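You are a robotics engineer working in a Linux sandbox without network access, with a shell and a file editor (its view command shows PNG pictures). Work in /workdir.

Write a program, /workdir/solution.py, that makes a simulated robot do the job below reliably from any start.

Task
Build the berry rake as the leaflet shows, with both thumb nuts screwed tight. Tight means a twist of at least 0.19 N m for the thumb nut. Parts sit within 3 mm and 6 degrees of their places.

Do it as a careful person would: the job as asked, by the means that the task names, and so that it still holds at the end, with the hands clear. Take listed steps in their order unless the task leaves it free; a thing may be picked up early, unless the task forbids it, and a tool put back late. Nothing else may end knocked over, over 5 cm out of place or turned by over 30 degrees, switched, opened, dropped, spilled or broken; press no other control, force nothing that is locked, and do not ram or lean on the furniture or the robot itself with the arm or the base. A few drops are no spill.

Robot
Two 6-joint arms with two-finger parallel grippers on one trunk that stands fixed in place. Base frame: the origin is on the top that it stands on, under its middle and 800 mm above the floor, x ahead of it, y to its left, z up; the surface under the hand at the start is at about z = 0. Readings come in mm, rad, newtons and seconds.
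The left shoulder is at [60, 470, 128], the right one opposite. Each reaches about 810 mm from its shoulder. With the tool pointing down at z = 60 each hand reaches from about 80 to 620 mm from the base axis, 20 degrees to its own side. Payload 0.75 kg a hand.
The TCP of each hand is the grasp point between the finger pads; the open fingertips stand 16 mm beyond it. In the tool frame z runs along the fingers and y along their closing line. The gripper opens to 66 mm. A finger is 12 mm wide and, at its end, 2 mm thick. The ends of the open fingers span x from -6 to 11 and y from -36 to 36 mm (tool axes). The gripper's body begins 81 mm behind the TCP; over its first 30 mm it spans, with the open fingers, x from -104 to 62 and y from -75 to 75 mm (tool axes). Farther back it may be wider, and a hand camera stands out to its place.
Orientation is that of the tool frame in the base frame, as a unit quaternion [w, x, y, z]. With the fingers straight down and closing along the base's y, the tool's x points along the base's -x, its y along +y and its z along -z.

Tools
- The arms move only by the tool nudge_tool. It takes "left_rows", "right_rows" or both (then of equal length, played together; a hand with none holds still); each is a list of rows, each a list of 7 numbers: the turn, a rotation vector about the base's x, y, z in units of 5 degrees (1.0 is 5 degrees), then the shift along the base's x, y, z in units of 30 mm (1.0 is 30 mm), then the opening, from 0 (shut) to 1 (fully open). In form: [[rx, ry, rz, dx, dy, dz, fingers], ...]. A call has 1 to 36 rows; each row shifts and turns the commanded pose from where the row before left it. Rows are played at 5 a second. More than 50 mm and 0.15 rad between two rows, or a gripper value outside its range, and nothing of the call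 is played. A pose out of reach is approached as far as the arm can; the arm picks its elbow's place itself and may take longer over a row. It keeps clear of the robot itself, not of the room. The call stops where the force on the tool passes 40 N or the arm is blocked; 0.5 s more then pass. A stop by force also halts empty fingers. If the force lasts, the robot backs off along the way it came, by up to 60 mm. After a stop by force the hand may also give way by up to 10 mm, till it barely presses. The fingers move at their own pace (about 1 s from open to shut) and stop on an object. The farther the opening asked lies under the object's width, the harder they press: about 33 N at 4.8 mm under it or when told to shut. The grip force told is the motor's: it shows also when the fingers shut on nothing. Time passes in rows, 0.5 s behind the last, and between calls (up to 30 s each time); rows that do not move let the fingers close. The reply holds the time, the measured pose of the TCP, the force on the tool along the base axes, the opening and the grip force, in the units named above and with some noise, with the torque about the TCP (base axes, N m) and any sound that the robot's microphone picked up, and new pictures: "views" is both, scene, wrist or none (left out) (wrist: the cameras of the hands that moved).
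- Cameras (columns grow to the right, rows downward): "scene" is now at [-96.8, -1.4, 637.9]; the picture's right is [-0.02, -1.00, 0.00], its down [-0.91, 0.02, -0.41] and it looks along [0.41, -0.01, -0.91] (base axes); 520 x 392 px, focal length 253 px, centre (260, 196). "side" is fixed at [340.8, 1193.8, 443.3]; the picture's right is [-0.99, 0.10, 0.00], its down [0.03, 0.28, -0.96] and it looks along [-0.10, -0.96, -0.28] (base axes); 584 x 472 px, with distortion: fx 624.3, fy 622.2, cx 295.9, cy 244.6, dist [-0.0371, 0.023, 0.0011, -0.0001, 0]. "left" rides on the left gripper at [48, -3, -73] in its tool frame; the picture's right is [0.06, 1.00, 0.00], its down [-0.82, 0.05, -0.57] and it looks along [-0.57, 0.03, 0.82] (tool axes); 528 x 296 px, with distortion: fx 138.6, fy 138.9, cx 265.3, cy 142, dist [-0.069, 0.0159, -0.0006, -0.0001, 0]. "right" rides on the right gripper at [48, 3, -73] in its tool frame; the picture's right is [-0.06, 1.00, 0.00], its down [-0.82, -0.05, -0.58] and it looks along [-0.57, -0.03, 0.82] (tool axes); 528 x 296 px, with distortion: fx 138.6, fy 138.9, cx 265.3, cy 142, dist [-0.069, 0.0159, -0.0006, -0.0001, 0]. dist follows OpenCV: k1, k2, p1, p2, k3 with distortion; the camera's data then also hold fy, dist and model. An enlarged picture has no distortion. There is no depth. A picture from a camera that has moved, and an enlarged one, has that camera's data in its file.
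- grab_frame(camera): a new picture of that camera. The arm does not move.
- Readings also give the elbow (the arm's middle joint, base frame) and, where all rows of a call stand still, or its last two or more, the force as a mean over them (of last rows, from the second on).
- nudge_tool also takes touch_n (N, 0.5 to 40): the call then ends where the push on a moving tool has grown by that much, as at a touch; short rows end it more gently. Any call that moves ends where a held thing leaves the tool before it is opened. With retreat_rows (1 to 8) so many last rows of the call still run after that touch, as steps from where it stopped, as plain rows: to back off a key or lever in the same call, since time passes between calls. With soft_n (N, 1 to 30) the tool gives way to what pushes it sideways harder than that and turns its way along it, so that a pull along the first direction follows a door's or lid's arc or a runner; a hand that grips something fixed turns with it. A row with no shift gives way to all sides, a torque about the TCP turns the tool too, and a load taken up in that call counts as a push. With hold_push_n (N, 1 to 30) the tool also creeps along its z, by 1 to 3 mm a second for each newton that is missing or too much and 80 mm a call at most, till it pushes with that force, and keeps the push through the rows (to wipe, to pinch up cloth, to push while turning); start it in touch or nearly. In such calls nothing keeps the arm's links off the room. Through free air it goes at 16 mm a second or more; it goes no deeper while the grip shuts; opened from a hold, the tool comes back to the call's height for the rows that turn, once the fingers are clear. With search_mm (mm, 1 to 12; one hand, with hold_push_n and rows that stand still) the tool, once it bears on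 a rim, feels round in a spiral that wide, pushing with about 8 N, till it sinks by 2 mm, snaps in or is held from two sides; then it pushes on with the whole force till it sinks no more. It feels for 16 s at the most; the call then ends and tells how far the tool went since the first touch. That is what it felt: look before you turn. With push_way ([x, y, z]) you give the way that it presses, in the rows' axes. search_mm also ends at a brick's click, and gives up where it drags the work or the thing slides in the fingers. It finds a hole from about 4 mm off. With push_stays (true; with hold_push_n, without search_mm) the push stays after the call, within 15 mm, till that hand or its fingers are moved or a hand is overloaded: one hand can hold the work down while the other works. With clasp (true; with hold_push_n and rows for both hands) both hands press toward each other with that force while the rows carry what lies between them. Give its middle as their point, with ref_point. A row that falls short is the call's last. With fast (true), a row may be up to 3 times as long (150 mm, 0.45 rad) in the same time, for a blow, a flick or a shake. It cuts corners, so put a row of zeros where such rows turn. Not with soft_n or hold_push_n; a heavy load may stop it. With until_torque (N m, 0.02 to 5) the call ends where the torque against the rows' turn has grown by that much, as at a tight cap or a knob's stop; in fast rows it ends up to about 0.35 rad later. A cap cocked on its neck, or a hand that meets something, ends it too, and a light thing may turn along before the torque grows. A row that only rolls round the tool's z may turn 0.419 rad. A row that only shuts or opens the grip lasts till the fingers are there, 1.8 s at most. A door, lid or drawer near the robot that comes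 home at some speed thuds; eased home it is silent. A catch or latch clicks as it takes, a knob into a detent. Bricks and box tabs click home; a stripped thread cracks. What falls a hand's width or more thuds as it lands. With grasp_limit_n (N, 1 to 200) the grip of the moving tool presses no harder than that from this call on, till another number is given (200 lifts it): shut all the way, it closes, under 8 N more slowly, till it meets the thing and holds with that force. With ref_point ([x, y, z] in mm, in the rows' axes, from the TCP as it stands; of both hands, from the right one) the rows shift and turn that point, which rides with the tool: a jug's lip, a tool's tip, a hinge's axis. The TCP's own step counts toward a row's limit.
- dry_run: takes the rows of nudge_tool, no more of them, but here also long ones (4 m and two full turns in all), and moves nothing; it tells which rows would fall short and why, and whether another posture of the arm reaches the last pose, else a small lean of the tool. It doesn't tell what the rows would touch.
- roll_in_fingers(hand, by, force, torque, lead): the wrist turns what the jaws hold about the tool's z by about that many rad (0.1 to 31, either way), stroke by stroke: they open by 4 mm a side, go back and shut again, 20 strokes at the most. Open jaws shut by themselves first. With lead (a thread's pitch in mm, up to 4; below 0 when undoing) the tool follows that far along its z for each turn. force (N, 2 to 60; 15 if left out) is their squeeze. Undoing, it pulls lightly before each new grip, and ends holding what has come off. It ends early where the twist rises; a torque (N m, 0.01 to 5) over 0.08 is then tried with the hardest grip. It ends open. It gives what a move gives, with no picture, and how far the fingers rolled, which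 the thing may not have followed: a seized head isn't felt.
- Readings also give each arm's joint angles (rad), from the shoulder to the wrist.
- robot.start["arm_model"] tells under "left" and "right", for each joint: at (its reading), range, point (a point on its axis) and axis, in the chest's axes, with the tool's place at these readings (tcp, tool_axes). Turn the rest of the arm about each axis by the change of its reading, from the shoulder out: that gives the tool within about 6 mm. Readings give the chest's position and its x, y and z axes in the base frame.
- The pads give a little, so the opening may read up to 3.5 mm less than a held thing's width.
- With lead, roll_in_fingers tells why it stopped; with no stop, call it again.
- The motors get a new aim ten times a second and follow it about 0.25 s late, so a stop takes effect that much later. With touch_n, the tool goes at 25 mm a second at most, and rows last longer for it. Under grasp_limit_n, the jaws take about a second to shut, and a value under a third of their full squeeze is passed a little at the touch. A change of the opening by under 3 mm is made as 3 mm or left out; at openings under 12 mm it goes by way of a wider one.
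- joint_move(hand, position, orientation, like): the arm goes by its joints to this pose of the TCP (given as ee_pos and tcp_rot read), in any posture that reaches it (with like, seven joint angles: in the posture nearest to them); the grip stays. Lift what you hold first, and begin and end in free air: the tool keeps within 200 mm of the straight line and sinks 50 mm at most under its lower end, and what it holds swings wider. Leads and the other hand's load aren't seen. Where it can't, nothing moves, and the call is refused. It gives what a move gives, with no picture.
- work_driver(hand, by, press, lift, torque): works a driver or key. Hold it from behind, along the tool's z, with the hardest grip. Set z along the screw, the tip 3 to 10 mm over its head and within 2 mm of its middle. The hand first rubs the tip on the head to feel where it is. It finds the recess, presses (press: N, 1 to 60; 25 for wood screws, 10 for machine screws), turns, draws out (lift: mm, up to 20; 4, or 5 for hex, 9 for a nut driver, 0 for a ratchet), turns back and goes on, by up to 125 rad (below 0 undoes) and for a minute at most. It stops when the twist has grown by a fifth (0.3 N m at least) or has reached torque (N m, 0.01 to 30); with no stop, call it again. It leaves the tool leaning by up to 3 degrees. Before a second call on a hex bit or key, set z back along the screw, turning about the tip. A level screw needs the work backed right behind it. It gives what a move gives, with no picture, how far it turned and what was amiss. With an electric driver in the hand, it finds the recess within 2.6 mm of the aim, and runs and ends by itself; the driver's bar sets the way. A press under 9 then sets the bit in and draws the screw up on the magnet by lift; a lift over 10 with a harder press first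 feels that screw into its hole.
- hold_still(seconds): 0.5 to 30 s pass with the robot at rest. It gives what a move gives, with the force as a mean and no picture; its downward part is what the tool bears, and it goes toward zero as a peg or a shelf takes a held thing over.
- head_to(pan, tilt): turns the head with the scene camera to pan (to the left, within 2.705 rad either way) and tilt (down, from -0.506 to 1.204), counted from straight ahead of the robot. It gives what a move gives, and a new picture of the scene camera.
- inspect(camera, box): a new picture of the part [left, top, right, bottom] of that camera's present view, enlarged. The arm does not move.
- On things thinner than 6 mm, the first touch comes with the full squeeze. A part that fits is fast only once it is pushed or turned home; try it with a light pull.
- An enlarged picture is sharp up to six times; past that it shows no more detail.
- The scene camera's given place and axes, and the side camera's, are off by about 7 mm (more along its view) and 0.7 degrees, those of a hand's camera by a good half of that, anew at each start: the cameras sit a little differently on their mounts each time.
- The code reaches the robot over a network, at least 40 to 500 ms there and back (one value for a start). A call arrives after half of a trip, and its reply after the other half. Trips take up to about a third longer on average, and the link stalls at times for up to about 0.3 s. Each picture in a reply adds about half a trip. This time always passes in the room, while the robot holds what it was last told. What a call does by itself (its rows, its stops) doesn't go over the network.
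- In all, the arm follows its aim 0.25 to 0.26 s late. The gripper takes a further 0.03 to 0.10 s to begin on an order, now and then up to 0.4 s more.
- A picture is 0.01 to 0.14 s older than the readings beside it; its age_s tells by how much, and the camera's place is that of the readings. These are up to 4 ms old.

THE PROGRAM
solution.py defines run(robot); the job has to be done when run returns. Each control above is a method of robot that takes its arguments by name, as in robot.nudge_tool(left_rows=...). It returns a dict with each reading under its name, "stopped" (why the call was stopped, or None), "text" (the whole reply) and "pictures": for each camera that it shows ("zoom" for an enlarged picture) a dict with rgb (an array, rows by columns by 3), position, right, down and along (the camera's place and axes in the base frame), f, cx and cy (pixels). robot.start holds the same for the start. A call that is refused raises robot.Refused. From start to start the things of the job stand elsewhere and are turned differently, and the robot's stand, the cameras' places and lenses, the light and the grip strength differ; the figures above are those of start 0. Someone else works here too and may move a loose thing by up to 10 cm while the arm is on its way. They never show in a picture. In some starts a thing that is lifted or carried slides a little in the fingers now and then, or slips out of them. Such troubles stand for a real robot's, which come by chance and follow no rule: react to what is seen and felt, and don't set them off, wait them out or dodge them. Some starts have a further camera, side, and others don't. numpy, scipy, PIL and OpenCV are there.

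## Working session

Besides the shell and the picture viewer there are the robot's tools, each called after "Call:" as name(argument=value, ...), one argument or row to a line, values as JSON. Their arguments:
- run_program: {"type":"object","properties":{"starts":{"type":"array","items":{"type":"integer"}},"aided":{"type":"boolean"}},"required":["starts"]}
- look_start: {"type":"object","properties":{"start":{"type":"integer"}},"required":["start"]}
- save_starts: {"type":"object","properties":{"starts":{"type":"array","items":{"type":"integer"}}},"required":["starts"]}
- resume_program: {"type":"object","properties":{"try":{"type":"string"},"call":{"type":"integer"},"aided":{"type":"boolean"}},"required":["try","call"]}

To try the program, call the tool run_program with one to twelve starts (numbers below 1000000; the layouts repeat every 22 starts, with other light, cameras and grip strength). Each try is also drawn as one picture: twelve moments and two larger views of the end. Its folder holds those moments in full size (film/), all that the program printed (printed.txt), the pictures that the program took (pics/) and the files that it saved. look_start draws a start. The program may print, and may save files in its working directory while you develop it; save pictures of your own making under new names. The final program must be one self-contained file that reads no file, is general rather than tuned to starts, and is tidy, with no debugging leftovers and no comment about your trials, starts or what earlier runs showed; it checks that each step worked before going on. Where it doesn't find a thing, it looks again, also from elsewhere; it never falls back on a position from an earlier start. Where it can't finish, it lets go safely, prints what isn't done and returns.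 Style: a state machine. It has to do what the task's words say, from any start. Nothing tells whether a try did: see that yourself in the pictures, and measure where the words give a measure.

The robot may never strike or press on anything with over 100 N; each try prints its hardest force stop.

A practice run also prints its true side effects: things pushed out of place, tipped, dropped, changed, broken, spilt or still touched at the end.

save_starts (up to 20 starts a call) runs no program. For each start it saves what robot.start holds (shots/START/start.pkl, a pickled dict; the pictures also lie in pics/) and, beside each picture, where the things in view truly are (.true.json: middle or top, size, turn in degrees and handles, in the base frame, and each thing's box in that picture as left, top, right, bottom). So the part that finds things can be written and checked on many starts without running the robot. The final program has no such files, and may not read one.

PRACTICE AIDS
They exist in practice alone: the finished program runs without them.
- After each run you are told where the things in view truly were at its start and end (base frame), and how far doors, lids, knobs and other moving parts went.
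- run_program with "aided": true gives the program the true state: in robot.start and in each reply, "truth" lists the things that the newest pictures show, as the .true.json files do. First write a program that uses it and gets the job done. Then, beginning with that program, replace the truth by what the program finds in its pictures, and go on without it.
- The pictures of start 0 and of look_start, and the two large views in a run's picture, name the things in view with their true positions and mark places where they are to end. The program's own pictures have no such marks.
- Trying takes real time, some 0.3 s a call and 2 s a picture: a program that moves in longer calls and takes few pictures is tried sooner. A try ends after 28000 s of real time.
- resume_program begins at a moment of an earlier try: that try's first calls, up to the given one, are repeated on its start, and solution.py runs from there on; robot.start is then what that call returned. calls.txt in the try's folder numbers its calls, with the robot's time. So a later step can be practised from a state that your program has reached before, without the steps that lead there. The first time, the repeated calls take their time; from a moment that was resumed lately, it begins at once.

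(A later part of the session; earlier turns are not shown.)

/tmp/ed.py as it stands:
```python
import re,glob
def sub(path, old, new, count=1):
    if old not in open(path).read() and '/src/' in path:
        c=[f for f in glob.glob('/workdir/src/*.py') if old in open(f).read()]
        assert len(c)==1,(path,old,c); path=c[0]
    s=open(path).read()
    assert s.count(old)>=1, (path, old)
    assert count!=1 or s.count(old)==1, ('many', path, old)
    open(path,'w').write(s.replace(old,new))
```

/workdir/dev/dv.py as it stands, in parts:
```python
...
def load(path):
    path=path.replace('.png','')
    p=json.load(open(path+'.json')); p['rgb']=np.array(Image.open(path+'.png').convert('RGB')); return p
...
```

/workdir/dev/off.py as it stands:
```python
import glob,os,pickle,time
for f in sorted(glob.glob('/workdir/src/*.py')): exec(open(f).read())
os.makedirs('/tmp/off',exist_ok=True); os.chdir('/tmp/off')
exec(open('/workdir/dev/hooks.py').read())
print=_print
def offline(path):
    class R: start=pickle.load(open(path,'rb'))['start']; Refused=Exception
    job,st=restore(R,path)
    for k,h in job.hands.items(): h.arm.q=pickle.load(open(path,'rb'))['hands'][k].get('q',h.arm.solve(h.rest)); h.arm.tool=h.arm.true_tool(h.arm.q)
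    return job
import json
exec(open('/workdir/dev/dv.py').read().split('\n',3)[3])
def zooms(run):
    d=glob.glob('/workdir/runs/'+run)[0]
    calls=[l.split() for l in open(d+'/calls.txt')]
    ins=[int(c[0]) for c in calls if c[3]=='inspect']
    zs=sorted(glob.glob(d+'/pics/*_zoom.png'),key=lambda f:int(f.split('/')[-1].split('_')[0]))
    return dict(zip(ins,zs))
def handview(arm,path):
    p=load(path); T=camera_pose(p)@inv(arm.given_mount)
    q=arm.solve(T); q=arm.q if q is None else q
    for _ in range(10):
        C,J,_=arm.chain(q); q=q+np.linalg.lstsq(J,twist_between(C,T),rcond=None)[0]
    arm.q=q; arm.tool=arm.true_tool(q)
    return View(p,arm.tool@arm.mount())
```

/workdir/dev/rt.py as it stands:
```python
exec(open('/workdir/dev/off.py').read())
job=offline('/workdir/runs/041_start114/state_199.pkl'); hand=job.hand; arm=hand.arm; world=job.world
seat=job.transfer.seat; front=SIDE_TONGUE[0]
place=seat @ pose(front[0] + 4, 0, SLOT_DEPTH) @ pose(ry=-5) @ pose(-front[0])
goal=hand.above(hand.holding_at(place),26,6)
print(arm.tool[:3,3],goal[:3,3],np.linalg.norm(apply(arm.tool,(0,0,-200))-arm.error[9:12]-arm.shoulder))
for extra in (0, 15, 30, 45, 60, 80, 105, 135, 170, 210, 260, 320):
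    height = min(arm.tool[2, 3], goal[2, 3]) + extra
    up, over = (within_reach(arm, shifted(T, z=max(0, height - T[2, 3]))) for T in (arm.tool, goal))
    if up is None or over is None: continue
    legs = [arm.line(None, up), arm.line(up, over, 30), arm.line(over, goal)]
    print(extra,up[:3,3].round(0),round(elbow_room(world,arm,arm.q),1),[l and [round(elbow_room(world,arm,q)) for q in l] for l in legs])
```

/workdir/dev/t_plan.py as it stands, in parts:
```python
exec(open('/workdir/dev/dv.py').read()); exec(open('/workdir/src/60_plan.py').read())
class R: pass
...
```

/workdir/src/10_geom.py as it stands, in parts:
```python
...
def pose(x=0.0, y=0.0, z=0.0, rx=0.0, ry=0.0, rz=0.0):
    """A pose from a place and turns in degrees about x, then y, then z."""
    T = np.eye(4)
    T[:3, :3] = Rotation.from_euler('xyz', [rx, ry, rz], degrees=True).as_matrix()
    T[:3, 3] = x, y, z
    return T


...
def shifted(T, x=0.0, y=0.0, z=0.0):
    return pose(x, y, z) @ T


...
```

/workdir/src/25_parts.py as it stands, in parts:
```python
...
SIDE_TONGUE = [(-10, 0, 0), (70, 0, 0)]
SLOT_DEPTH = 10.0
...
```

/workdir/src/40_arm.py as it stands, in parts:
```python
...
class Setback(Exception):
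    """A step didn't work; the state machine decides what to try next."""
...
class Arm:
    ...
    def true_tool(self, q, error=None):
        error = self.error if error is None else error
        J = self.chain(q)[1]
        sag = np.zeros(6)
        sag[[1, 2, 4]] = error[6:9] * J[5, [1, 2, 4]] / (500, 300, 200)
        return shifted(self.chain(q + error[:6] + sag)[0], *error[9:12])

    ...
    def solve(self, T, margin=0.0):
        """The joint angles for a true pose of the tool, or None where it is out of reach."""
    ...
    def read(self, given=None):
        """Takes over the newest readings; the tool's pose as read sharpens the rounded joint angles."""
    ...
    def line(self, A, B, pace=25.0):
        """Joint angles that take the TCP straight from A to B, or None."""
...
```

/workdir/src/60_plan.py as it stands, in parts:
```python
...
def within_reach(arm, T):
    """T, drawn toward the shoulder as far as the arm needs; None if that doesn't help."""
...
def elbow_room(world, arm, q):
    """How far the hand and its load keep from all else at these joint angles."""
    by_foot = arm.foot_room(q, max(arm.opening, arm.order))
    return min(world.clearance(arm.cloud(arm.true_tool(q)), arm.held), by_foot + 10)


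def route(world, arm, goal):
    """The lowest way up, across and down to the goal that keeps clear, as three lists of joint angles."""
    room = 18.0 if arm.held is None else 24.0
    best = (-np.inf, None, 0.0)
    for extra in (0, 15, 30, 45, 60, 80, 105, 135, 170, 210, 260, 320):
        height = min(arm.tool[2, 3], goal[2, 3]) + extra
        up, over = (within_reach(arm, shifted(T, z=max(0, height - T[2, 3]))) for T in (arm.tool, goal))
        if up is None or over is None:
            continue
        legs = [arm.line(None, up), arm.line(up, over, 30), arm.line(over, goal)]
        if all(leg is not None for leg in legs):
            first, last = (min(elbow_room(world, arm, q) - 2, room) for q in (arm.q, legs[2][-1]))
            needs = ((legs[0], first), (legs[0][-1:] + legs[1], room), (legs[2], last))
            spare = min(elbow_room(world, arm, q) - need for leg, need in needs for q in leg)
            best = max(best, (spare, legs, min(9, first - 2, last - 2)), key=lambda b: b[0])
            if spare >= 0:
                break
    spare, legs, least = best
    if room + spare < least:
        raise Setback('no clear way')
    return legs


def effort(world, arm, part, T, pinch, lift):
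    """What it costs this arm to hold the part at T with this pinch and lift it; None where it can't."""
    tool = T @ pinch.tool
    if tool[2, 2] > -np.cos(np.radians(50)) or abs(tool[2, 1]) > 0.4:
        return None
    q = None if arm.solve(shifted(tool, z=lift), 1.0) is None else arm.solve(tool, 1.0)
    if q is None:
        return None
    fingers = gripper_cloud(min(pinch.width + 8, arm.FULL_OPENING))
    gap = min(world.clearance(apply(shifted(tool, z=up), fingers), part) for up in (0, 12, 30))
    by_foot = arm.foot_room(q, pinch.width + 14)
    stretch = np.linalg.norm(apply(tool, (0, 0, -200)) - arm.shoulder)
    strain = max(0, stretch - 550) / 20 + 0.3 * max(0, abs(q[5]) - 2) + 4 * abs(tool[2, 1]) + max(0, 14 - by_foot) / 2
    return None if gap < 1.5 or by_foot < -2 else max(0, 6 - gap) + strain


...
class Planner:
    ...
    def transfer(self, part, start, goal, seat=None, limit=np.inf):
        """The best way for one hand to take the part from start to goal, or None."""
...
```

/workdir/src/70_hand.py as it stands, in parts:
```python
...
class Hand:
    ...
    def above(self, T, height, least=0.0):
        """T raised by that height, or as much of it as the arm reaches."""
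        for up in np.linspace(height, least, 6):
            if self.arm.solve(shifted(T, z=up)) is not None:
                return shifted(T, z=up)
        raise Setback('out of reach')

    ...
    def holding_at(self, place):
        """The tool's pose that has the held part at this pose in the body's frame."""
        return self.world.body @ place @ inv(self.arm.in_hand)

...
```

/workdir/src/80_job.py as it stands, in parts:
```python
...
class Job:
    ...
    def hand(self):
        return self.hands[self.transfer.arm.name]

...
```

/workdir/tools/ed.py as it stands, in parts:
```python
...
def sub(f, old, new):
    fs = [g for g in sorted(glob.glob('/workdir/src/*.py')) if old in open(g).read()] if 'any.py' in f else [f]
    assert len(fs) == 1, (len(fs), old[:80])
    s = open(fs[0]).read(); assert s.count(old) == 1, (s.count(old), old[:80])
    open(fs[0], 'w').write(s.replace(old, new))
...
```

```bash
cd /workdir && cat src/80_job.py
```

```text
# ---------------------------------------------------------------- the job

Step = namedtuple('Step', 'name parts seat')
SIDES, NUTS = ('near side', 'far side'), ('first nut', 'second nut')
STEPS = (Step('comb', ('comb',), COMB_SEAT),
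         Step('right side', SIDES, SIDE_SEATS['right']),
         Step('left side', SIDES, SIDE_SEATS['left']),
         Step('gate', ('gate',), GATE_SEAT),
         Step('top board', ('top',), TOP_SEAT),
         Step('handle', ('handle',), HANDLE_SEAT),
         Step('right nut', NUTS, NUT_SEATS['right']),
         Step('left nut', NUTS, NUT_SEATS['left']))


class State(Enum):
    SURVEY = auto()
    CALIBRATE = auto()
    CHOOSE = auto()
    LOCATE = auto()
    SCOUT = auto()
    PLAN = auto()
    PICK = auto()
    HAND_OVER = auto()
    SET_DOWN = auto()
    FIT = auto()
    VERIFY = auto()
    SCREW = auto()
    RETIGHTEN = auto()
    RECOVER = auto()
    REGRIP = auto()
    GIVE_UP = auto()
    FINISH = auto()
    END = auto()


class Job:
    """The state machine; each state is the method of its name and returns the next state."""
    PATIENCE = 11               # setbacks that one step may meet with
    # Places to look down from, in the board's frame: x, y and the tool's yaw.
    LOOKOUTS = {'right': ((-110, -20, 0), (30, -130, 90), (30, 130, -90),
                          (-110, -260, 0), (40, -260, 0), (110, 0, 180)),
                'left': ((-110, 180, 0), (40, 200, 0), (-110, 400, 0), (40, 400, 0))}

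    def __init__(self, robot):
        self.link, self.world = Link(robot), World()
        self.head = Head(self.link, self.world)
        self.hands = {name: Hand(Arm(self.link, name), self.world) for name in ('right', 'left')}
        self.troubles = (Setback, robot.Refused, np.linalg.LinAlgError, cv2.error)
        self.number = self.transfer = None
        self.setbacks, self.plans, self.failed, self.scouted = 0, 0, [], False

    def run(self, state=State.SURVEY):
        while state is not State.END:
            try:
                state = getattr(self, state.name.lower())()
            except self.troubles as trouble:
                print('%s: %s' % (state.name.lower(), trouble))
                self.setbacks += 1
                if state in (State.PICK, State.HAND_OVER, State.SET_DOWN, State.FIT, State.VERIFY):
                    self.failed.append(self.transfer)
                state = State.RECOVER if self.setbacks <= self.PATIENCE else State.GIVE_UP

    # ---- what is known

    @property
    def step(self):
        return STEPS[self.number]

    @property
    def hand(self):
        return self.hands[self.transfer.arm.name]

    def planner(self):
        return Planner(self.world, [hand.arm for hand in self.hands.values()], self.failed)

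    def fitted(self, step):
        """The part that sits at this step's seat, if any."""
        for name in step.parts:
            part = self.world.parts[name]
            if part.seat is not None and np.allclose(part.seat[:3, 3], step.seat[:3, 3], atol=1):
                return part
        return None

    def done(self, step):
        part = self.fitted(step)
        return part is not None and (part.screwed or part.shape is not NUT)

    def candidates(self):
        """The parts that may serve for the present step."""
        taken = [self.fitted(step) for step in STEPS[:self.number]]
        return [self.world.parts[name] for name in self.step.parts if self.world.parts[name] not in taken]

    def park(self, but=None):
        for hand in self.hands.values():
            if hand is not but:
                hand.park()

    def onward(self):
        """The state that takes the held part on."""
        if self.transfer.goal is None:
            return State.HAND_OVER
        return State.SET_DOWN if self.transfer.seat is None else State.FIT

    def beside(self, other, action):
        """Does something with one hand while the other one counts as standing in the room."""
        self.world.other_hand = gripper_shapes(other.arm.tool, other.arm.opening)
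        try:
            action()
        finally:
            self.world.other_hand = []

    def hand_at(self, nut):
        """Brings the nearest hand that reaches a nut on its stud over it."""
        able = [hand for hand in self.hands.values() if hand.nut_grip(nut.seat, THREAD_LENGTH) is not None]
        if not able:
            raise Setback('no hand reaches the %s' % nut.name)
        hand = min(able, key=lambda hand: np.linalg.norm(hand.arm.tool[:3, 3] - nut.middle()))
        self.park(but=hand)
        hand.go_over_nut(nut)
        return hand

    def add_leads(self, plan):
        """A part that fell right over the place that it came from or was going to may be lying there."""
        part = plan.part
        if len(part.leads) == 1:
            places = [plan.start]
            if plan.seat is not None:
                places.append(self.world.body @ shifted(plan.seat, z=part.kind.proud))
            part.leads[:0] = [T for T in places if np.linalg.norm(T[:2, 3] - part.leads[0][:2, 3]) < 15]

    def is_home(self, part, seat):
        """Looks whether the part sits at this seat, and notes it if it does."""
        off = self.hand.check_seated(part, shifted(seat, z=part.kind.proud))
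        distance = np.linalg.norm(off[3:])
        turn, most = (tilt_of(part.T), 8) if part.shape is NUT else (np.degrees(np.linalg.norm(off[:3])), 4)
        print('the %s sits %.1f mm and %.1f degrees off its place' % (part.name, distance, turn))
        highest = apply(inv(self.world.body @ seat) @ part.T, part.kind.marks)[:, 2].max() - part.kind.proud
        if distance < 2.5 and turn < most and highest < 3.2:
            part.seat = seat
        return part.seat is not None

    def fell_into_seat(self):
        """Whether the part that is about to be picked up already sits where it is to go."""
        part, seat = self.transfer.part, self.transfer.seat
        if seat is None or part.seat is not None:
            return False
        found = inv(self.world.body) @ part.T
        seat = min(alike(part, seat), key=lambda like: angle_between(like, found))
        off = twist_between(shifted(seat, z=part.kind.proud), found, apply(seat, part.shape.middle))
        return np.linalg.norm(off[3:]) < 5 and np.linalg.norm(off[:3]) < 0.3 and self.is_home(part, seat)

    # ---- the states

    def survey(self):
        self.park()
        self.head.find_board()
        for name in ('comb',) + NUTS:
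            self.world.parts[name].T = self.head.search(self.world.parts[name])
        return State.CALIBRATE

    def calibrate(self):
        for hand in reversed(self.hands.values()):
            if not hand.calibrated:
                hand.calibrate()
                hand.park()
        return State.CHOOSE

    def choose(self):
        number = next((n for n, step in enumerate(STEPS) if not self.done(step)), len(STEPS))
        if number != self.number:
            self.number, self.setbacks, self.plans, self.failed = number, 0, 0, []
        if number == len(STEPS):
            return State.RETIGHTEN
        return State.LOCATE if self.fitted(self.step) is None else State.SCREW

    def locate(self):
        """Makes sure of where the parts for this step lie, and of the loose ones that could be in their way."""
        self.park()
        self.scouted = False
        wanted = self.candidates()
        loose = [self.world.parts[name] for name in NUTS if self.number < 3]
        missing = []
        for part in wanted + loose:
            if part.seat is None and (part.T is None or self.head.confirm(part, part.T, spread(2, 2, 2, 2)) is None):
                part.T, part.leads = None, part.leads or ([] if part.T is None else [part.T])
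                missing.append(part)
        for part in missing:
            part.T = self.head.search(part)
        return State.SCOUT if all(part.T is None for part in wanted) or self.setbacks in (3, 5, 7, 9) else State.PLAN

    def scout(self):
        """Looks for the parts with a hand's camera: where the head saw them, and then all over the board."""
        self.scouted = True
        for part in self.candidates():
            if part.seat is None:
                part.T = next((T for T in self.sightings(part) if T is not None), part.T)
        if all(part.T is None for part in self.candidates()):
            raise Setback('no %s is to be seen' % self.step.name)
        return State.PLAN

    def sightings(self, part):
        """What each hand in turn sees of the part."""
        rounds = [(self.hands[name], [(*apply(self.world.board, (x, y, 0))[:2], yaw) for x, y, yaw in places])
                  for name, places in self.LOOKOUTS.items()]
        if part.T is not None:
            x, y, _ = part.middle()
            hand = self.hands['left' if y > 0 else 'right']
            rounds.insert(0, (hand, [(x, y, yaw * -hand.arm.side) for yaw in (0, 90, -60)]))
        for hand, places in rounds:
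            self.park(but=hand)
            yield hand.scout(part, places)

    def plan(self):
        self.plans += 1
        if self.plans > 8 + 3 * self.setbacks:
            raise Setback('no headway is made with the %s' % self.step.name)
        world, planner = self.world, self.planner()
        wanted = [part for part in self.candidates() if part.T is not None]
        blocking = [part for part in world.parts.values() if self.number < 3
                    and part.loose() and part.shape is NUT and world.in_the_way(part, part.T)]
        self.transfer = blocking and planner.aside(blocking[0]) or planner.step(wanted, self.step.seat)
        if self.transfer is not None:
            return State.PICK
        if self.scouted:
            raise Setback('no grip serves for the %s' % self.step.name)
        return State.SCOUT

    def pick(self):
        self.park(but=self.hand)
        if not self.hand.approach(self.transfer):
            return State.PLAN
        if self.fell_into_seat():
            return State.CHOOSE
        self.hand.pick(self.transfer)
        return self.onward()

    def hand_over(self):
        """Rights a part that had fallen over by passing it to the other hand."""
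        giver, part = self.hand, self.transfer.part
        plan = self.planner().take_over(part, giver.arm, giver.present_pinch(), self.step.seat)
        if plan is None:
            return State.REGRIP
        taker = spare = self.hands[plan.arm.name]
        giver.hold_up(plan.start)
        try:
            self.beside(giver, lambda: taker.take_over(part, plan.pinch))
            self.transfer, spare = plan, giver
        finally:
            self.beside(self.hand, spare.back_away)
            part.T = None
        taker.check_hold()
        taker.sight_held()
        return self.onward()

    def set_down(self):
        self.hand.set_down(self.transfer.goal)
        return State.CHOOSE

    def fit(self):
        (self.hand.slot_in if self.transfer.part.shape is SIDE else self.hand.fit_on)(self.transfer.seat)
        self.hand.let_go()
        return State.VERIFY

    def verify(self):
        part, seat = self.transfer.part, self.transfer.seat
        if not self.is_home(part, levelled(seat, seat[2, 3])):
            raise Setback('the %s is not home' % part.name)
        return State.CHOOSE

    def screw(self):
        nut = self.fitted(self.step)
        hand = self.hand_at(nut)
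        hand.run_down(nut)
        hand.snug(nut)
        nut.tight = hand.tighten(nut, 2)
        hand.let_go()
        off = hand.check_seated(nut, nut.seat)
        print('the %s is %s, %.1f mm over its place' % (self.step.name, 'tight' if nut.tight else 'down', off[5]))
        if off[5] > 2.0:
            raise Setback('the %s has stuck short of the handle' % self.step.name)
        if not nut.tight and not self.setbacks:
            raise Setback('the fingers slip on the %s' % self.step.name)
        nut.screwed = True
        return State.CHOOSE

    def retighten(self):
        """Tries the first nut again, now that the second one presses on the handle too."""
        nut = self.fitted(STEPS[-2])
        hand = self.hand_at(nut)
        nut.tight = hand.tighten(nut, 1)
        hand.let_go()
        return State.FINISH

    def recover(self):
        """Gets the hands clear, finds the rake again and goes on with what is still held."""
        if self.number is None:
            return State.SURVEY
        for hand in self.hands.values():
            hand.draw_back()
        self.park()
        self.head.find_rake()
        if self.transfer is None:
            return State.CHOOSE
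        if self.hand.arm.held is None:
            self.add_leads(self.transfer)
            return State.CHOOSE
        hand, goal, again = self.hand, self.transfer.goal, sum(plan is self.transfer for plan in self.failed) % 2
        if hand.sight_held(needed=False) and again and not hand.askew() and (goal is None or hand.can_set(goal, 20)):
            return self.onward()
        return State.REGRIP

    def regrip(self):
        """Puts down a part that lies badly in the fingers; one that can't stand by itself is set right on the board."""
        hand = self.hand
        stands = hand.arm.held.shape not in (SIDE, GATE) or tilt_of(hand.pinch.lie) > 1
        place = self.planner().way_down(hand.arm, hand.present_pinch() if stands else hand.pinch)
        if place is None:
            raise Setback('no place serves to put the %s down' % hand.arm.held.name)
        if stands:
            hand.set_down(place)
            return State.CHOOSE
        hand.square_up(place)
        return State.FIT

    def give_up(self):
        """Lays down what is held and gets the hands clear, as far as that can be done."""
        for hand in self.hands.values():
            for action in (hand.draw_back, lambda: self.lay_down(hand), hand.park):
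                try:
                    if hand.calibrated and (hand.arm.held is not None or not hand.parked()):
                        action()
                except self.troubles as trouble:
                    print('give_up: %s' % trouble)
        print('not done: ' + (', '.join(step.name for step in STEPS if not self.done(step)) or 'the last check'))
        return State.END

    def lay_down(self, hand):
        if hand.arm.held is not None:
            place = self.planner().way_down(hand.arm, hand.present_pinch())
            if place is not None:
                hand.travel(hand.above(place @ inv(hand.arm.in_hand), 25, 12))
            hand.sink(hand.lowest(hand.arm.tool) + BOARD_TOP, 4.0)
            hand.ease()
            hand.let_go()

    def finish(self):
        self.park()
        unsure = [step.name for step in STEPS[-2:] if not self.fitted(step).tight]
        if unsure:
            print('not done: the full torque on the ' + ' and the '.join(unsure))
        else:
            print('the rake is built and both nuts are tight')
        return State.END


def run(robot):
    Job(robot).run()
```

```bash
cd /workdir && cp -r src old/src_041 && cat tools/ed.py && time python3 dev/rt.py
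```

```text
import glob
def sub(f, old, new):
    fs = [g for g in sorted(glob.glob('/workdir/src/*.py')) if old in open(g).read()] if 'any.py' in f else [f]
    assert len(fs) == 1, (len(fs), old[:80])
    s = open(fs[0]).read(); assert s.count(old) == 1, (s.count(old), old[:80])
    open(fs[0], 'w').write(s.replace(old, new))
F = '/workdir/src/any.py'
[304.78   7.17 105.32] [ 304.82 -124.63  122.05] 569.6640563080754
0 [305.   7. 105.] 1.0 [[1], [-3, -4, -3, -2, 1], [1]]
15 [305.   7. 120.] 1.0 [[1], [-3, -4, -3, -3, -3, 1], [1]]
30 [305.   7. 135.] 1.0 [[1, 1], [-1, -2, -3, -2, -1, 1], [1]]
45 [305.   7. 150.] 1.0 [[1, 8], [1, 10, 11, 12, -1, 9], [1, 1]]
60 [305.   7. 165.] 1.0 [[1, 3, 9], [1, 22, 26, 21, -1, 9], [8, 1]]
80 [305.   7. 185.] 1.0 [[1, 3, 9, 14], [12, 20, 30, 30, 21, 15, 18], [9, 7, 1]]
105 [296. -11. 210.] 1.0 [[-3, 2, 1, 15, 30], [30, 30, 30, 30, 30, 30], [20, 9, 8, 1]]
135 [289. -24. 240.] 1.0 [[-3, 1, 1, 20, 30, 30], [30, 30, 30, 30, 30], [30, 24, 9, 9, 1]]
170 [271. -60. 275.] 1.0 [[-2, 0, 4, 19, 30, 30, 30, 30], [30, 30, 30], [30, 30, 30, 20, 9, 8, 1]]
210 [259. -82. 315.] 1.0 [[-1, -1, 5, 20, 30, 30, 30, 30, 30, 30], [30, 30, 30], [30, 30, 30, 30, 25, 9, 9, 1]]
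260 [ 218. -162.  365.] 1.0 [[-1, 5, 16, 30, 30, 30, 30, 30, 30, 30, 30, 30, 30], [30, 30, 30], [30, 30, 30, 30, 30, 30, 29, 12, 10, 1]]
real	0m1.376s
user	0m1.505s
sys	0m0.054s
```

```bash
cd /workdir && cat dev/hooks.py && cat tools/lg.sh && W=200 tools/lg.sh 041_start114 | sed -n 1,10p; ls runs/041_start114 | head -50 | tr '\n' ' '
```

```text
# ======== DEV HOOKS
import pickle, sys, time, os
from PIL import Image
_LAST = [0]; _LOG = open('log.txt', 'w'); _N = [0, 0]; _JOB = [None]; _TRUTH = {}
def log(*a):
    j = _JOB[0]
    print('[%d %.0f]' % (_N[0], j.link.readings['clock'] if j else 0), *a, file=_LOG, flush=True)
np.set_printoptions(suppress=True, linewidth=200, precision=2)
def tw(t): return np.r_[np.degrees(t[:3]), t[3:]].round(2)
_print = print
def print(*a, **k):
    if 'file' in k: return _print(*a, **k)
    log('PRINT', *a)
    if str(a[0]).startswith(('not done', 'the rake is')) or LOUD: _print('[%d]' % _N[0], *a)
LOUD = False
_call = Link.call
def call(self, tool, **k):
    _N[0] += 1
    r = _call(self, tool, **k)
    t = r.get('truth')
    if t:
        _TRUTH['now'] = t if isinstance(t, list) else t['things']
    if r.get('stopped'): log('STOPPED', tool, r['stopped'])
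    if tool not in ('nudge_tool', 'inspect', 'head_to', 'grab_frame') or 'ound' in r['text']: log('TEXT', tool, {a: b for a, b in k.items() if 'rows' not in a}, ' / '.join(l for l in r['text'].split('\n') if not l.startswith(('left_', 'right_', 'chest', 'head', 'clock')))[:400])
    return r
Link.call = call
def _overlay(view, group, T, occ, name):
    im = (255 * (view.rgb / 255) ** 0.7).astype(np.uint8); s = 1.5
    im = cv2.resize(im, None, fx=s, fy=s, interpolation=cv2.INTER_CUBIC)
    o = Outline(view, group, T, occ, 900)
    for u, v in o.at(T)[1] if len(o.P) else ():
        cv2.circle(im, (int(((u + .5) * s - .5) * 16), int(((v + .5) * s - .5) * 16)), 12, (0, 255, 0), -1, cv2.LINE_AA, 4)
    Image.fromarray(im).save(name, quality=88)
_search = Fitter.search
def _fsearch(self, *a, **k):
    f = _search(self, *a, **k); who = sys._getframe(1).f_code.co_name
    if who == 'fitted':
        who = sys._getframe(2).f_code.co_name
        if a[0] in (200, 150, 400):
            if f.match > _LAST[0] + 0.02: log('  wide', who, '%.2f' % f.match, tw(twist_between(self.guess, f.T, self.pivot)))
            return f
    _LAST[0] = f.match; _N[1] += 1
    name = 'f%03d_%s.jpg' % (_N[1], who)
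    log('  fit', name, 'match %.2f n %d' % (f.match, f.count), tw(twist_between(self.guess, f.T, self.pivot)))
    _overlay(self.views[0], self.group, f.T, self.occluders, name)
    return f
Fitter.search = _fsearch
_identify = identify
def identify(view, part, point, world, fingers=()):
    f = _identify(view, part, point, world, fingers); _N[1] += 1; name = 'f%03d_identify.jpg' % _N[1]
    if f.T is not None:
        log('  identify', name, part.name, 'match %.2f n %d' % (f.match, f.count), apply(f.T, part.shape.middle), 'yaw %.0f tilt %.0f' % (yaw_of(f.T), tilt_of(f.T)))
        _overlay(view, [(part.shape, np.eye(4))], f.T, [], name)
    return f
_settle = Arm.settle
def settle(self, goal, within, points=((TIP_X, 0, TIP_Z),), *a, **k):
    n = _N[0]; r = _settle(self, goal, within, points, *a, **k)
    if not r or _N[0] - n > 3 or min(within) < 0.8: log('  settle', r, _N[0] - n, (apply(self.tool, points) - apply(goal, points)).round(1).tolist())
    return r
_drive = Arm.drive; _DR = open('drives.pkl', 'wb')
def drive(self, path, chosen=None, *a, **k):
    q0, aim0, s0 = self.q, self.aim, self.slack; r = _drive(self, path, chosen, *a, **k)
    pickle.dump(dict(arm=self.name, n=_N[0], who=sys._getframe(2).f_code.co_name, q0=q0, q1=self.q, want=path[-1], rows=len(path), chosen=chosen, s0=s0, aim0=aim0, aim1=self.aim, play=self._play(), F=self.force), _DR); _DR.flush()
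    return r
Arm.drive = drive
Arm.settle = settle
_move = Arm.move
def move(self, goal, *a, **k):
    before = self.tool; r = _move(self, goal, *a, **k)
    if sys._getframe(1).f_code.co_name in ('sink', 'slot_in', 'let_down'):
        log('    ', sys._getframe(1).f_code.co_name, '%.1f>%.1f' % (before[2, 3] - goal[2, 3], before[2, 3] - self.tool[2, 3]), tw(twist_between(goal, self.tool))[3:5].round(1), 'F', self.force.round(0))
    return r
Arm.move = move
_grip = Arm.grip
def grip(self, o, **k):
    r = _grip(self, o, **k)
    if sys._getframe(1).f_code.co_name == 'stroke': return r
    log('  grip %.1f -> %.1f force %.0f' % (o, r, self.link.readings[self.name + '_gripper_force'])); return r
Arm.grip = grip
_roll = Arm.roll
def roll(self, angle, *a, **k):
    q = self.q[5]; r = _roll(self, angle, *a, **k)
    if k.get('until_torque', 0) not in (0, 0.12) or r: log('  roll %.0f went %.0f' % (angle, np.degrees(self.q[5] - q)), k, 'M', self.link.readings[self.name + '_moment'][2], 'F', self.force, 'open', self.opening, 'z %.1f' % self.tool[2, 3], bool(r))
    return r
Arm.roll = roll
def _nuts():
    t = _TRUTH.get('now', []); b = [x for x in t if x['name'] == 'rake body']
    return b and [int(wrap(x['yaw'] - b[0]['yaw'])) for x in sorted(t, key=lambda x: x['centre'][1]) if x['name'] == 'thumb nut' and x['centre'][2] > 90]
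_cs = Hand.check_seated
def check_seated(self, part, seat):
    r = _cs(self, part, seat)
    if sys._getframe(1).f_code.co_name != 'sight_nut': log('  off', part.name, tw(np.kron(np.eye(2), self.world.body[:3, :3].T) @ r), _nuts())
    return r
Hand.check_seated = check_seated
_sh = Hand.sight_held
def sight_held(self, *a, **k):
    before = self.arm.in_hand; r = _sh(self, *a, **k); t = tw(twist_between(before, self.arm.in_hand, np.array([TIP_X, 0, TIP_Z - 4])))
    if sys._getframe(1).f_code.co_name in ('fit_on', 'slot_in'): log('  heights', self.heights_over(sys._getframe(1).f_locals['seat']).round(1))
    if np.abs(t[:3]).max() > 4 or np.abs(t[3:]).max() > 2.5: log('PRINT slid', self.arm.held.name, t.round(0))
    return r
Hand.sight_held = sight_held
_ci = Hand.sight_nut
def sight_nut(self, nut):
    T = self.arm.tool; h = _ci(self, nut); log('  nut in tool', apply(inv(T), nut.middle()).round(1), 'h %.1f' % h[0], 'yaw %.0f' % (yaw_of(inv(self.world.body) @ nut.T) % 30), _nuts(), [a % 30 for a in _nuts() or []]); return h
Hand.sight_nut = sight_nut
_rl = Arm.relax
def relax(self, bias):
    T = self.tool; b = self.bias(); _rl(self, bias); who = sys._getframe(1).f_code.co_name
    log('  relax', who, 'push', (self.chain(self.q)[1][3:] @ (b - bias)).round(1), 'moved', (self.tool - T)[:3, 3].round(1), 'F', self.force.round(0))
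Arm.relax = relax
_mb = World.move_body
def move_body(self, T):
    _mb(self, T); log('  body', T[:3, 3].round(1), 'yaw %.1f tilt %.1f' % (yaw_of(T), tilt_of(T)))
World.move_body = move_body
def _dump(job, name):
    w = job.world
    d = dict(n=_N[0], state=name, number=job.number, board=w.board, body=w.body, corr=job.head.correction, whole=job.head.whole,
             parts={k: (p.T, p.seat, p.screwed) for k, p in w.parts.items()}, start={k: v for k, v in job.link.robot.start.items() if k != 'truth'}, hands={})
    d['whole'] = None if d['whole'] is None else dict(vars(d['whole']))
    d['start']['pictures'] = {k: v for k, v in d['start']['pictures'].items() if k in ('left', 'right')}
    for k, h in job.hands.items():
        a = h.arm
        d['hands'][k] = dict(error=a.error, covariance=a.covariance, slack=a.slack, order=a.order, aim=a.aim, in_hand=a.in_hand, held=a.held and a.held.name, pinch=h.pinch and tuple(h.pinch), q=a.q)
    t = job.transfer
    d['transfer'] = t and (t.cost, t.part.name, t.arm.name, tuple(t.pinch), t.start, t.goal, t.seat)
    pickle.dump(d, open('state_%d.pkl' % _N[0], 'wb'))
def restore(robot, path):
    d = pickle.load(open(path, 'rb')); now = robot.start
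    class R:
        start = d['start']; Refused = robot.Refused
        def __getattr__(s, n): return getattr(robot, n)
    job = Job(R()); _JOB[0] = job; w = job.world; _N[0] = d['n']
    job.link.readings = now if 'left_ee_pos' in now else job.link.call('hold_still', seconds=0.5)
    job.number, w.board, w.body, job.head.correction = d['number'], d['board'], d['body'], d['corr']
    job.head.whole = View.__new__(View); vars(job.head.whole).update(d['whole'])
    for k, v in d['parts'].items(): w.parts[k].T, w.parts[k].seat, w.parts[k].screwed = v; w.parts[k].tight = v[2]
    for k, v in d['hands'].items():
        h = job.hands[k]; a = h.arm
        a.error, a.covariance, a.slack, a.order, a.aim, a.in_hand = (v[x] for x in ('error', 'covariance', 'slack', 'order', 'aim', 'in_hand'))
        h.calibrated = True; a.held = v['held'] and w.parts[v['held']]; h.pinch = v['pinch'] and Pinch(*v['pinch']); a.read()
    t = d['transfer']
    job.transfer = t and Transfer(t[0], w.parts[t[1]], job.hands[t[2]].arm, Pinch(*t[3]), *t[4:])
    return job, State[d['state'].upper()]
for _s in State:
    if _s is not State.END:
        def _wrap(name, f):
            def g(self):
                _JOB[0] = self
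                t = self.transfer
                log('==', name.upper(), '' if name not in ('pick',) else '%s %s cost %.1f lean %.0f yaw %.0f ->' % (t.part.name, t.arm.name, t.cost, np.degrees(np.arccos(-t.pinch.tool[2, 2])), yaw_of(t.start @ t.pinch.tool @ pose(ry=180))) + str(t.goal if t.goal is None else t.goal[:3, 3]) + ' tilt %.0f' % tilt_of(t.start))
                if name in ('locate', 'pick', 'fit', 'screw', 'recover', 'set_down', 'verify', 'finish', 'retighten', 'regrip', 'hand_over'): _dump(self, name)
                return f(self)
            return g
        setattr(Job, _s.name.lower(), _wrap(_s.name.lower(), getattr(Job, _s.name.lower())))
_owu = other_way_round
def other_way_round(*a):
    r = _owu(*a); log('  other way up %.2f' % r); return r
_mp = Planner.take_over
def _take_over(self, part, giver, held, seat):
    r = _mp(self, part, giver, held, seat)
    if sys._getframe(1).f_code.co_name == 'hand_over': log('  take over', r and (r.arm.name, round(r.cost, 1), r.start[:3, 3].round(0), apply(r.pinch.tool, (TIP_X, 0, TIP_Z)).round(0), r.pinch.tool[:3, 2].round(2), giver.solve(r.start @ held.tool), r.arm.solve(r.start @ r.pinch.tool), r.seat is not None))
    return r
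Planner.take_over = _take_over
_call2 = Link.call
def call2(self, tool, **k):
    r = _call2(self, tool, **k)
    if 'out of reach' in r['text']: log('PRINT OOR', r['text'][r['text'].index('out of reach'):][:170].split('\n')[0][48:])
    return r
Link.call = call2
_spills = spills
def spills(view, part, T, world):
    r = _spills(view, part, T, world)
    if r: log('  spills', part.name, apply(T, part.shape.middle).round(0), 'tilt %.0f' % tilt_of(T))
    return r
#!/bin/bash
# lg.sh run [from-pattern] : compact log
sed -n "/${2:-.}/,\$p" /workdir/runs/$1*/log.txt | grep -v "confirm\|CHOOSE\|LOCATE\|== PLAN" | sed 's/match /m/; s/\.jpg//; s/  */ /g; s/\[ /[/g; s/^\[\([0-9]*\) [0-9]*\]/\1/; s/ fit f/ f/; s/sight_//' | cut -c1-${W:-130}
0 == SURVEY 
7 f001_find_board m0.66 n 733 [0.3 0.75 -0.22 4.11 -1.83 0.73]
7 f002_find_board m0.71 n 1694 [-0.02 -0.52 0. -0.26 0.22 0.58]
10 identify f003_identify comb m0.66 n 279 [273.56 91.48 20.49] yaw -0 tilt 0
13 identify f004_identify first nut m0.79 n 85 [289.6 238.6 21.13] yaw 3 tilt 0
16 identify f005_identify second nut m0.67 n 93 [171.16 126.07 8.03] yaw 4 tilt 1
16 == CALIBRATE 
17 f006_fingers m0.69 n 78 [0.02 -0.19 0.27 2.82 -1.45 -2.15]
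21 f007_calibrate m0.65 n 650 [-1.93 3.27 0.83 -13.13 6.76 0.85]
25 f008_calibrate m0.60 n 665 [0.22 -0.07 0.1 0.5 -0.56 -0.7 ]
calls.txt drives.pkl f001_find_board.jpg f002_find_board.jpg f003_identify.jpg f004_identify.jpg f005_identify.jpg f006_sight_fingers.jpg f007_calibrate.jpg f008_calibrate.jpg f009_calibrate.jpg f010_calibrate.jpg f011_calibrate.jpg f012_calibrate.jpg f013_sight_fingers.jpg f014_calibrate.jpg f015_calibrate.jpg f016_calibrate.jpg f017_calibrate.jpg f018_calibrate.jpg f019_calibrate.jpg f020_calibrate.jpg f021_confirm.jpg f022_confirm.jpg f023_confirm.jpg f024_sight_part.jpg f025_match.jpg f026_match.jpg f027_sight_part.jpg f028_match.jpg f029_match.jpg f030_sight_part.jpg f031_match.jpg f032_match.jpg f033_sight_part.jpg f034_sight_part.jpg f035_sight_held.jpg f036_sight_held.jpg f037_sight_rake.jpg f038_sight_held.jpg f039_sight_rake.jpg f040_sight_held.jpg f041_sight_rake.jpg f042_sight_part.jpg f043_confirm.jpg f044_confirm.jpg f045_confirm.jpg f046_confirm.jpg f047_sight_part.jpg f048_sight_part.jpg 
```

```bash
cd /workdir && cat > /tmp/e1.py <<'EOF'
exec(open('/workdir/tools/ed.py').read())
sub(F, '''def route(world, arm, goal):
    """The lowest way up, across and down to the goal that keeps clear, as three lists of joint angles."""
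    room = 18.0 if arm.held is None else 24.0
    best = (-np.inf, None, 0.0)
    for extra in (0, 15, 30, 45, 60, 80, 105, 135, 170, 210, 260, 320):
        height = min(arm.tool[2, 3], goal[2, 3]) + extra
        up, over = (within_reach(arm, shifted(T, z=max(0, height - T[2, 3]))) for T in (arm.tool, goal))
        if up is None or over is None:
            continue
        legs = [arm.line(None, up), arm.line(up, over, 30), arm.line(over, goal)]
        if all(leg is not None for leg in legs):
            first, last = (min(elbow_room(world, arm, q) - 2, room) for q in (arm.q, legs[2][-1]))
            needs = ((legs[0], first), (legs[0][-1:] + legs[1], room), (legs[2], last))
            spare = min(elbow_room(world, arm, q) - need for leg, need in needs for q in leg)
            best = max(best, (spare, legs, min(9, first - 2, last - 2)), key=lambda b: b[0])
            if spare >= 0:
                break
    spare, legs, least = best
    if room + spare < least:
        raise Setback('no clear way')
    return legs
''', '''def ascent(arm, T, height):
    """The way up from T to a height: the highest pose straight above it, and the one drawn in from there, or None."""
    lifts = [shifted(T, z=lift) for lift in np.arange(height - T[2, 3], 0, -8)] + [T]
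    return next((above for above in lifts if arm.solve(above) is not None), None), within_reach(arm, lifts[0])


def route(world, arm, goal):
    """The lowest way straight up, across and straight down to the goal that keeps clear: lists of joint angles."""
    room = 18.0 if arm.held is None else 24.0
    best = (-np.inf, -np.inf, None)
    for extra in (0, 15, 30, 45, 60, 80, 105, 135, 170, 210, 260, 320):
        height = min(arm.tool[2, 3], goal[2, 3]) + extra
        (up, inward), (over, outward) = ascent(arm, arm.tool, height), ascent(arm, goal, height)
        corners = [inward if up is None else up, inward, outward, over]
        if any(corner is None for corner in corners):
            continue
        crossing = [arm.line(A, B, 30) for A, B in zip(corners, corners[1:]) if not np.allclose(A, B)]
        rising, sinking = arm.line(None, corners[0]), arm.line(over, goal)
        if any(leg is None for leg in (rising, sinking, *crossing)):
            continue
        crossing = sum(crossing, rising[-1:])
        first, last = (min(elbow_room(world, arm, q) - 2, room) for q in (arm.q, sinking[-1]))
        between = [(a + b) / 2 for a, b in zip(crossing, crossing[1:])]
        needs = ((rising, first), (crossing + between, room), (sinking, last))
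        spare = min(elbow_room(world, arm, q) - need for leg, need in needs for q in leg)
        if spare - extra / 200 > best[0]:
            best = (spare - extra / 200, room + spare - min(9, first - 2, last - 2), [rising, crossing[1:], sinking])
        if spare >= 0:
            break
    _, margin, legs = best
    if margin < 0:
        raise Setback('no clear way')
    return [leg for leg in legs if leg]
''')
EOF
python3 /tmp/e1.py; cat > dev/rt2.py <<'EOF'
exec(open('/workdir/dev/off.py').read())
job=offline('/workdir/runs/041_start114/state_199.pkl'); hand=job.hand; arm=hand.arm; world=job.world
seat=job.transfer.seat; front=SIDE_TONGUE[0]
place=seat @ pose(front[0] + 4, 0, SLOT_DEPTH) @ pose(ry=-5) @ pose(-front[0])
goal=hand.above(hand.holding_at(place),26,6)
t=time.process_time()
for leg in route(world,arm,goal):
    print([(arm.true_tool(q)[:3,3].round(0).tolist(), round(elbow_room(world,arm,q))) for q in leg])
print(time.process_time()-t)
EOF
python3 dev/rt2.py
```

```text
[([305.0, 7.0, 126.0], 1), ([305.0, 7.0, 146.0], 3), ([305.0, 7.0, 166.0], 9), ([305.0, 7.0, 186.0], 15)]
[([300.0, -2.0, 198.0], 24), ([296.0, -11.0, 210.0], 30), ([297.0, -30.0, 210.0], 30), ([299.0, -49.0, 210.0], 30), ([300.0, -68.0, 210.0], 30), ([302.0, -87.0, 210.0], 30), ([303.0, -106.0, 210.0], 30), ([305.0, -125.0, 210.0], 30)]
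[([305.0, -125.0, 188.0], 20), ([305.0, -125.0, 166.0], 9), ([305.0, -125.0, 144.0], 8), ([305.0, -125.0, 122.0], 1)]
0.9045653530000001
```

```bash
cd /workdir && cat > /tmp/e2.py <<'EOF'
import re
f='/workdir/src/60_plan.py'; s=open(f).read()
a=s.index('def ascent('); b=s.index('def effort(')
s=s[:a]+'''def ascent(arm, T, height):
    """The corners of the way up from T to a height: as far as the arm reaches straight up, and drawn in from there."""
    lifts = [shifted(T, z=lift) for lift in np.arange(height - T[2, 3], 0, -8)] + [T]
    return next((above for above in lifts if arm.solve(above) is not None), None), within_reach(arm, lifts[0])


def route(world, arm, goal):
    """The lowest way up, across and down to the goal that keeps clear, as lists of joint angles.

    Near its ends it need keep no clearer than the ends are.
    """
    room = 18.0 if arm.held is None else 24.0
    best = (-np.inf, -np.inf, None)
    for extra in (0, 15, 30, 45, 60, 80, 105, 135, 170, 210, 260, 320):
        height = min(arm.tool[2, 3], goal[2, 3]) + extra
        (up, start), (over, end) = ascent(arm, arm.tool, height), ascent(arm, goal, height)
        if start is None or end is None or over is None:
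            continue
        legs = [[arm.q] if up is None else arm.line(None, up), arm.line(up, start, 15), arm.line(start, end, 30),
                arm.line(end, over, 15), arm.line(over, goal)]
        if any(leg is None for leg in legs):
            continue
        needs = [min(elbow_room(world, arm, q) - 2, room) for q in (arm.q, legs[0][-1], legs[3][-1], legs[4][-1])]
        pieces = zip(legs + [legs[1][-1:]], needs[:2] + [room] + needs[2:] + [room])
        spare = min(elbow_room(world, arm, q) - need for leg, need in pieces for q in leg)
        if spare - extra / 200 > best[0]:
            best = (spare - extra / 200, room + spare - min(9, needs[0] - 2, needs[3] - 2), legs)
        if spare >= 0:
            break
    _, margin, legs = best
    if margin < 0:
        raise Setback('no clear way')
    return legs[:1] + [leg for before, leg in zip(legs, legs[1:]) if not np.allclose(before[-1], leg[-1])]


'''+s[b:]
open(f,'w').write(s)
EOF
python3 /tmp/e2.py; python3 dev/rt2.py
```

```text
[([305.0, 7.0, 126.0], 1), ([305.0, 7.0, 146.0], 3), ([305.0, 7.0, 166.0], 9), ([305.0, 7.0, 186.0], 15)]
[([302.0, 1.0, 194.0], 20), ([299.0, -5.0, 202.0], 28), ([296.0, -11.0, 210.0], 30)]
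[([297.0, -30.0, 210.0], 30), ([299.0, -49.0, 210.0], 30), ([300.0, -68.0, 210.0], 30), ([302.0, -87.0, 210.0], 30), ([303.0, -106.0, 210.0], 30), ([305.0, -125.0, 210.0], 30)]
[([305.0, -125.0, 188.0], 20), ([305.0, -125.0, 166.0], 9), ([305.0, -125.0, 144.0], 8), ([305.0, -125.0, 122.0], 1)]
0.5160028750000001
```

```bash
cd /workdir && cat > dev/rt3.py <<'EOF'
exec(open('/workdir/dev/off.py').read())
s=open('/workdir/old/src_041/60_plan.py').read()
exec(s[s.index('def route('):s.index('def effort(')].replace('def route(','def route0('))
n=0
for run in sys.argv[1:]:
  for f in sorted(glob.glob('/workdir/runs/%s/state_*.pkl'%run)):
    d=pickle.load(open(f,'rb'))
    if d['state'] not in ('fit','pick','locate'): continue
    job=offline(f); world=job.world
    if job.transfer is None: continue
    hand=job.hand; arm=hand.arm; t=job.transfer
    try:
        if d['state']=='fit': goal=hand.above(hand.holding_at(shifted(t.seat,z=t.part.kind.entry)),26,6)
        elif d['state']=='pick': goal=hand.above(t.start@t.pinch.tool,45,25)
        else: goal=hand.rest
    except Setback: continue
    out=[]
    for r in (route0,route):
        t0=time.process_time()
        try:
            legs=r(world,arm,goal); out.append((len(legs),round(max(arm.true_tool(q)[2,3] for l in legs for q in l)),[round(min(elbow_room(world,arm,q) for q in l)) for l in legs],round(time.process_time()-t0,1)))
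        except Setback as e: out.append((0,0,str(e)))
    n+=1
    if out[0][1]!=out[1][1] or out[1][0]>3 or out[1][0]==0: print(f[14:],d['state'],t.part.name,out)
print(n)
EOF
(python3 dev/rt3.py 041_start109 041_start110 041_start111 041_start112 041_start113 > /tmp/a.txt &  python3 dev/rt3.py 041_start114 041_start115 041_start116 041_start117 041_start118 > /tmp/b.txt; wait); cat /tmp/a.txt /tmp/b.txt
```

```text
041_start109/state_191.pkl fit far side [(3, 202, [30, 30, 1], 0.5), (4, 202, [30, 30, 30, 1], 0.6)]
041_start110/state_261.pkl fit near side [(3, 207, [-2, 30, 1], 0.4), (4, 207, [0, 29, 30, 1], 0.5)]
041_start110/state_511.pkl fit first nut [(3, 191, [26, 26, 26], 0.4), (4, 191, [28, 30, 26, 26], 0.6)]
041_start111/state_224.pkl fit far side [(3, 205, [30, 30, 1], 0.4), (4, 205, [30, 30, 30, 1], 0.6)]
041_start112/state_138.pkl fit near side [(3, 175, [28, 27, 1], 0.4), (4, 175, [28, 27, 1, 1], 0.5)]
041_start112/state_247.pkl fit far side [(3, 175, [30, 27, 1], 0.4), (4, 175, [30, 27, 1, 1], 0.5)]
041_start113/state_231.pkl fit near side [(3, 207, [0, 30, 1], 0.3), (4, 207, [1, 30, 30, 1], 0.4)]
041_start113/state_518.pkl fit first nut [(3, 192, [12, 24, 20], 0.4), (4, 192, [14, 30, 24, 20], 0.5)]
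148
041_start114/state_199.pkl fit near side [(3, 365, [-1, 30, 1], 0.7), (4, 210, [1, 20, 30, 1], 0.5)]
041_start114/state_99.pkl fit comb [(3, 166, [12, 30, 3], 0.4), (4, 166, [10, 30, 30, 3], 0.6)]
041_start115/state_158.pkl fit near side [(3, 199, [30, 30, 1], 0.6), (4, 199, [30, 30, 30, 1], 0.7)]
041_start115/state_206.pkl fit far side [(3, 175, [28, 27, 1], 0.7), (4, 175, [28, 27, 1, 1], 0.9)]
041_start115/state_415.pkl fit first nut [(3, 214, [30, 30, 20], 0.6), (4, 214, [30, 30, 30, 20], 0.8)]
041_start116/state_201.pkl fit near side [(3, 209, [0, 30, 1], 0.3), (4, 209, [2, 30, 30, 1], 0.4)]
041_start116/state_483.pkl fit first nut [(3, 195, [27, 29, 26], 0.4), (4, 195, [30, 30, 29, 26], 0.5)]
041_start117/state_157.pkl fit near side [(3, 203, [30, 30, 1], 0.5), (4, 203, [30, 30, 30, 1], 0.6)]
041_start117/state_447.pkl fit first nut [(3, 211, [29, 30, 26], 0.5), (4, 211, [30, 30, 30, 26], 0.7)]
041_start117/state_98.pkl fit comb [(3, 127, [24, 27, 26], 0.3), (4, 127, [23, 24, 27, 26], 0.4)]
041_start118/state_571.pkl fit near side [(3, 203, [30, 30, 1], 0.5), (4, 203, [26, 30, 30, 1], 0.6)]
041_start118/state_615.pkl fit far side [(3, 173, [26, 27, 1], 0.6), (4, 173, [26, 27, 1, 1], 0.7)]
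123
```

```bash
cd /workdir && W=170 tools/lg.sh 041_start114 '^\[199' | grep -v "sink\|relax" | sed -n 1,60p
```

```text
199 f062_held m0.67 n 95 [-0.02 0.23 -0.12 0.03 -0.06 -0.35]
199 == FIT 
204 f063_held m0.22 n 184 [0.06 -0.07 -0.17 -0.08 0.11 -0.97]
204 wide held 0.67 [0.23 -40.11 -0.44 -2.31 -0.2 2.2 ]
204 f064_held m0.67 n 121 [-0.01 -0.07 0.05 -0.02 -0.04 -0.07]
204 PRINT slid near side [-0. 40. -1. -2. 0. -2.]
205 f065_rake m0.21 n 1097 [-0.04 -0.12 -1.55 1.52 -4.46 0.12]
205 wide rake 0.60 [-0.21 0.18 -1.42 14.09 -19.72 0.7 ]
205 f066_rake m0.60 n 1204 [-0.21 0.24 0. 0.11 0.14 0.71]
205 body [353.7 -78.6 13.3] yaw -1.1 tilt 0.0
210 f067_held m0.26 n 127 [0.09 -0.05 0.45 -0.83 0.51 0.48]
210 wide held 0.30 [-0.23 -0.15 -0.42 -0.29 0.31 1.07]
210 f068_held m0.28 n 123 [0.21 0.39 0.44 1.1 -0.05 -0.63]
210 PRINT fit: the near side does not show in the fingers
210 == RECOVER 
214 f069_near m0.17 n 915 [0.01 -0.07 -3.9 -1.13 -7.41 -0.21]
215 f070_find_rake m0.67 n 757 [-0.1 -0.08 -8.21 20.36 -25.81 0.11]
216 f071_near m0.65 n 920 [-0.01 -0.02 0.05 -0.05 0.03 0.04]
216 body [374. -104.4 13. ] yaw -9.3 tilt 0.0
217 f072_held m0.22 n 66 [-0.07 -0.02 -0.37 1.26 0.06 0.43]
217 wide held 0.28 [-0.01 -5.84 -0.12 -5.08 -0.06 -3.23]
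217 f073_held m0.26 n 56 [-0.11 -1.34 -0.6 0.16 0.11 -0.02]
217 == REGRIP 
230 f074_held m0.26 n 62 [0.14 -0.48 -0.22 -0.28 -0.48 0.33]
230 wide held 0.28 [-0.08 2.44 0.36 3.85 0.05 -1.97]
230 PRINT regrip: the near side does not show in the fingers
230 == RECOVER 
235 f075_near m0.66 n 920 [-0.06 -0.05 0.02 -0.08 -0.01 0.17]
235 body [373.9 -104.4 13. ] yaw -9.3 tilt 0.0
236 f076_held m0.27 n 63 [-0.07 -0.15 -0.19 0.69 0.15 -0.17]
236 == REGRIP 
248 f077_held m0.27 n 65 [0.12 -1.47 -0.27 -0.65 -0.32 0.08]
248 wide held 0.30 [-0.01 6.11 -0.03 4.82 0.19 -1.36]
248 PRINT regrip: the near side does not show in the fingers
248 == RECOVER 
253 f078_near m0.65 n 920 [-0.07 -0.06 -0. 0.03 -0.01 0.15]
253 body [374. -104.4 13. ] yaw -9.3 tilt 0.0
254 f079_held m0.24 n 65 [-0.16 -0.66 -0.55 0.6 0.17 0.01]
254 wide held 0.26 [0.06 1.12 0.21 -2.24 -0.05 -3.91]
254 == REGRIP 
267 f080_held m0.26 n 63 [0.07 -0.77 -0.16 -0.48 -0.25 0.02]
267 PRINT regrip: the near side does not show in the fingers
267 == RECOVER 
272 f081_near m0.65 n 920 [-0.06 -0.07 -0. -0.02 0.01 0.18]
272 body [373.9 -104.4 13. ] yaw -9.3 tilt 0.0
273 f082_held m0.24 n 63 [-0.11 0.16 -0.2 0.8 0.39 0.68]
273 == REGRIP 
285 f083_held m0.28 n 65 [0.09 0. -0.46 -0.48 0.03 0.27]
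285 PRINT regrip: the near side does not show in the fingers
285 == RECOVER 
290 f084_near m0.65 n 920 [-0.06 -0.05 0.01 -0.02 0.01 0.18]
290 body [373.9 -104.4 13. ] yaw -9.3 tilt 0.0
291 f085_held m0.23 n 65 [-0.08 -1.24 -0.33 0.76 -0.01 -0.06]
291 wide held 0.28 [0.03 -2.42 0.17 -4.93 -0.03 -1.37]
291 f086_held m0.28 n 59 [0.03 -1.29 0.17 -0.44 0.02 0.25]
291 == REGRIP 
303 f087_held m0.24 n 64 [0.12 0.43 -0.32 -1.19 -0.23 0.01]
303 wide held 0.32 [0. -0.67 -0.03 3.79 0.02 -3.54]
303 f088_held m0.31 n 57 [0.01 -0.33 -0.08 0.05 0.07 -0.09]
303 PRINT regrip: the near side does not show in the fingers
```

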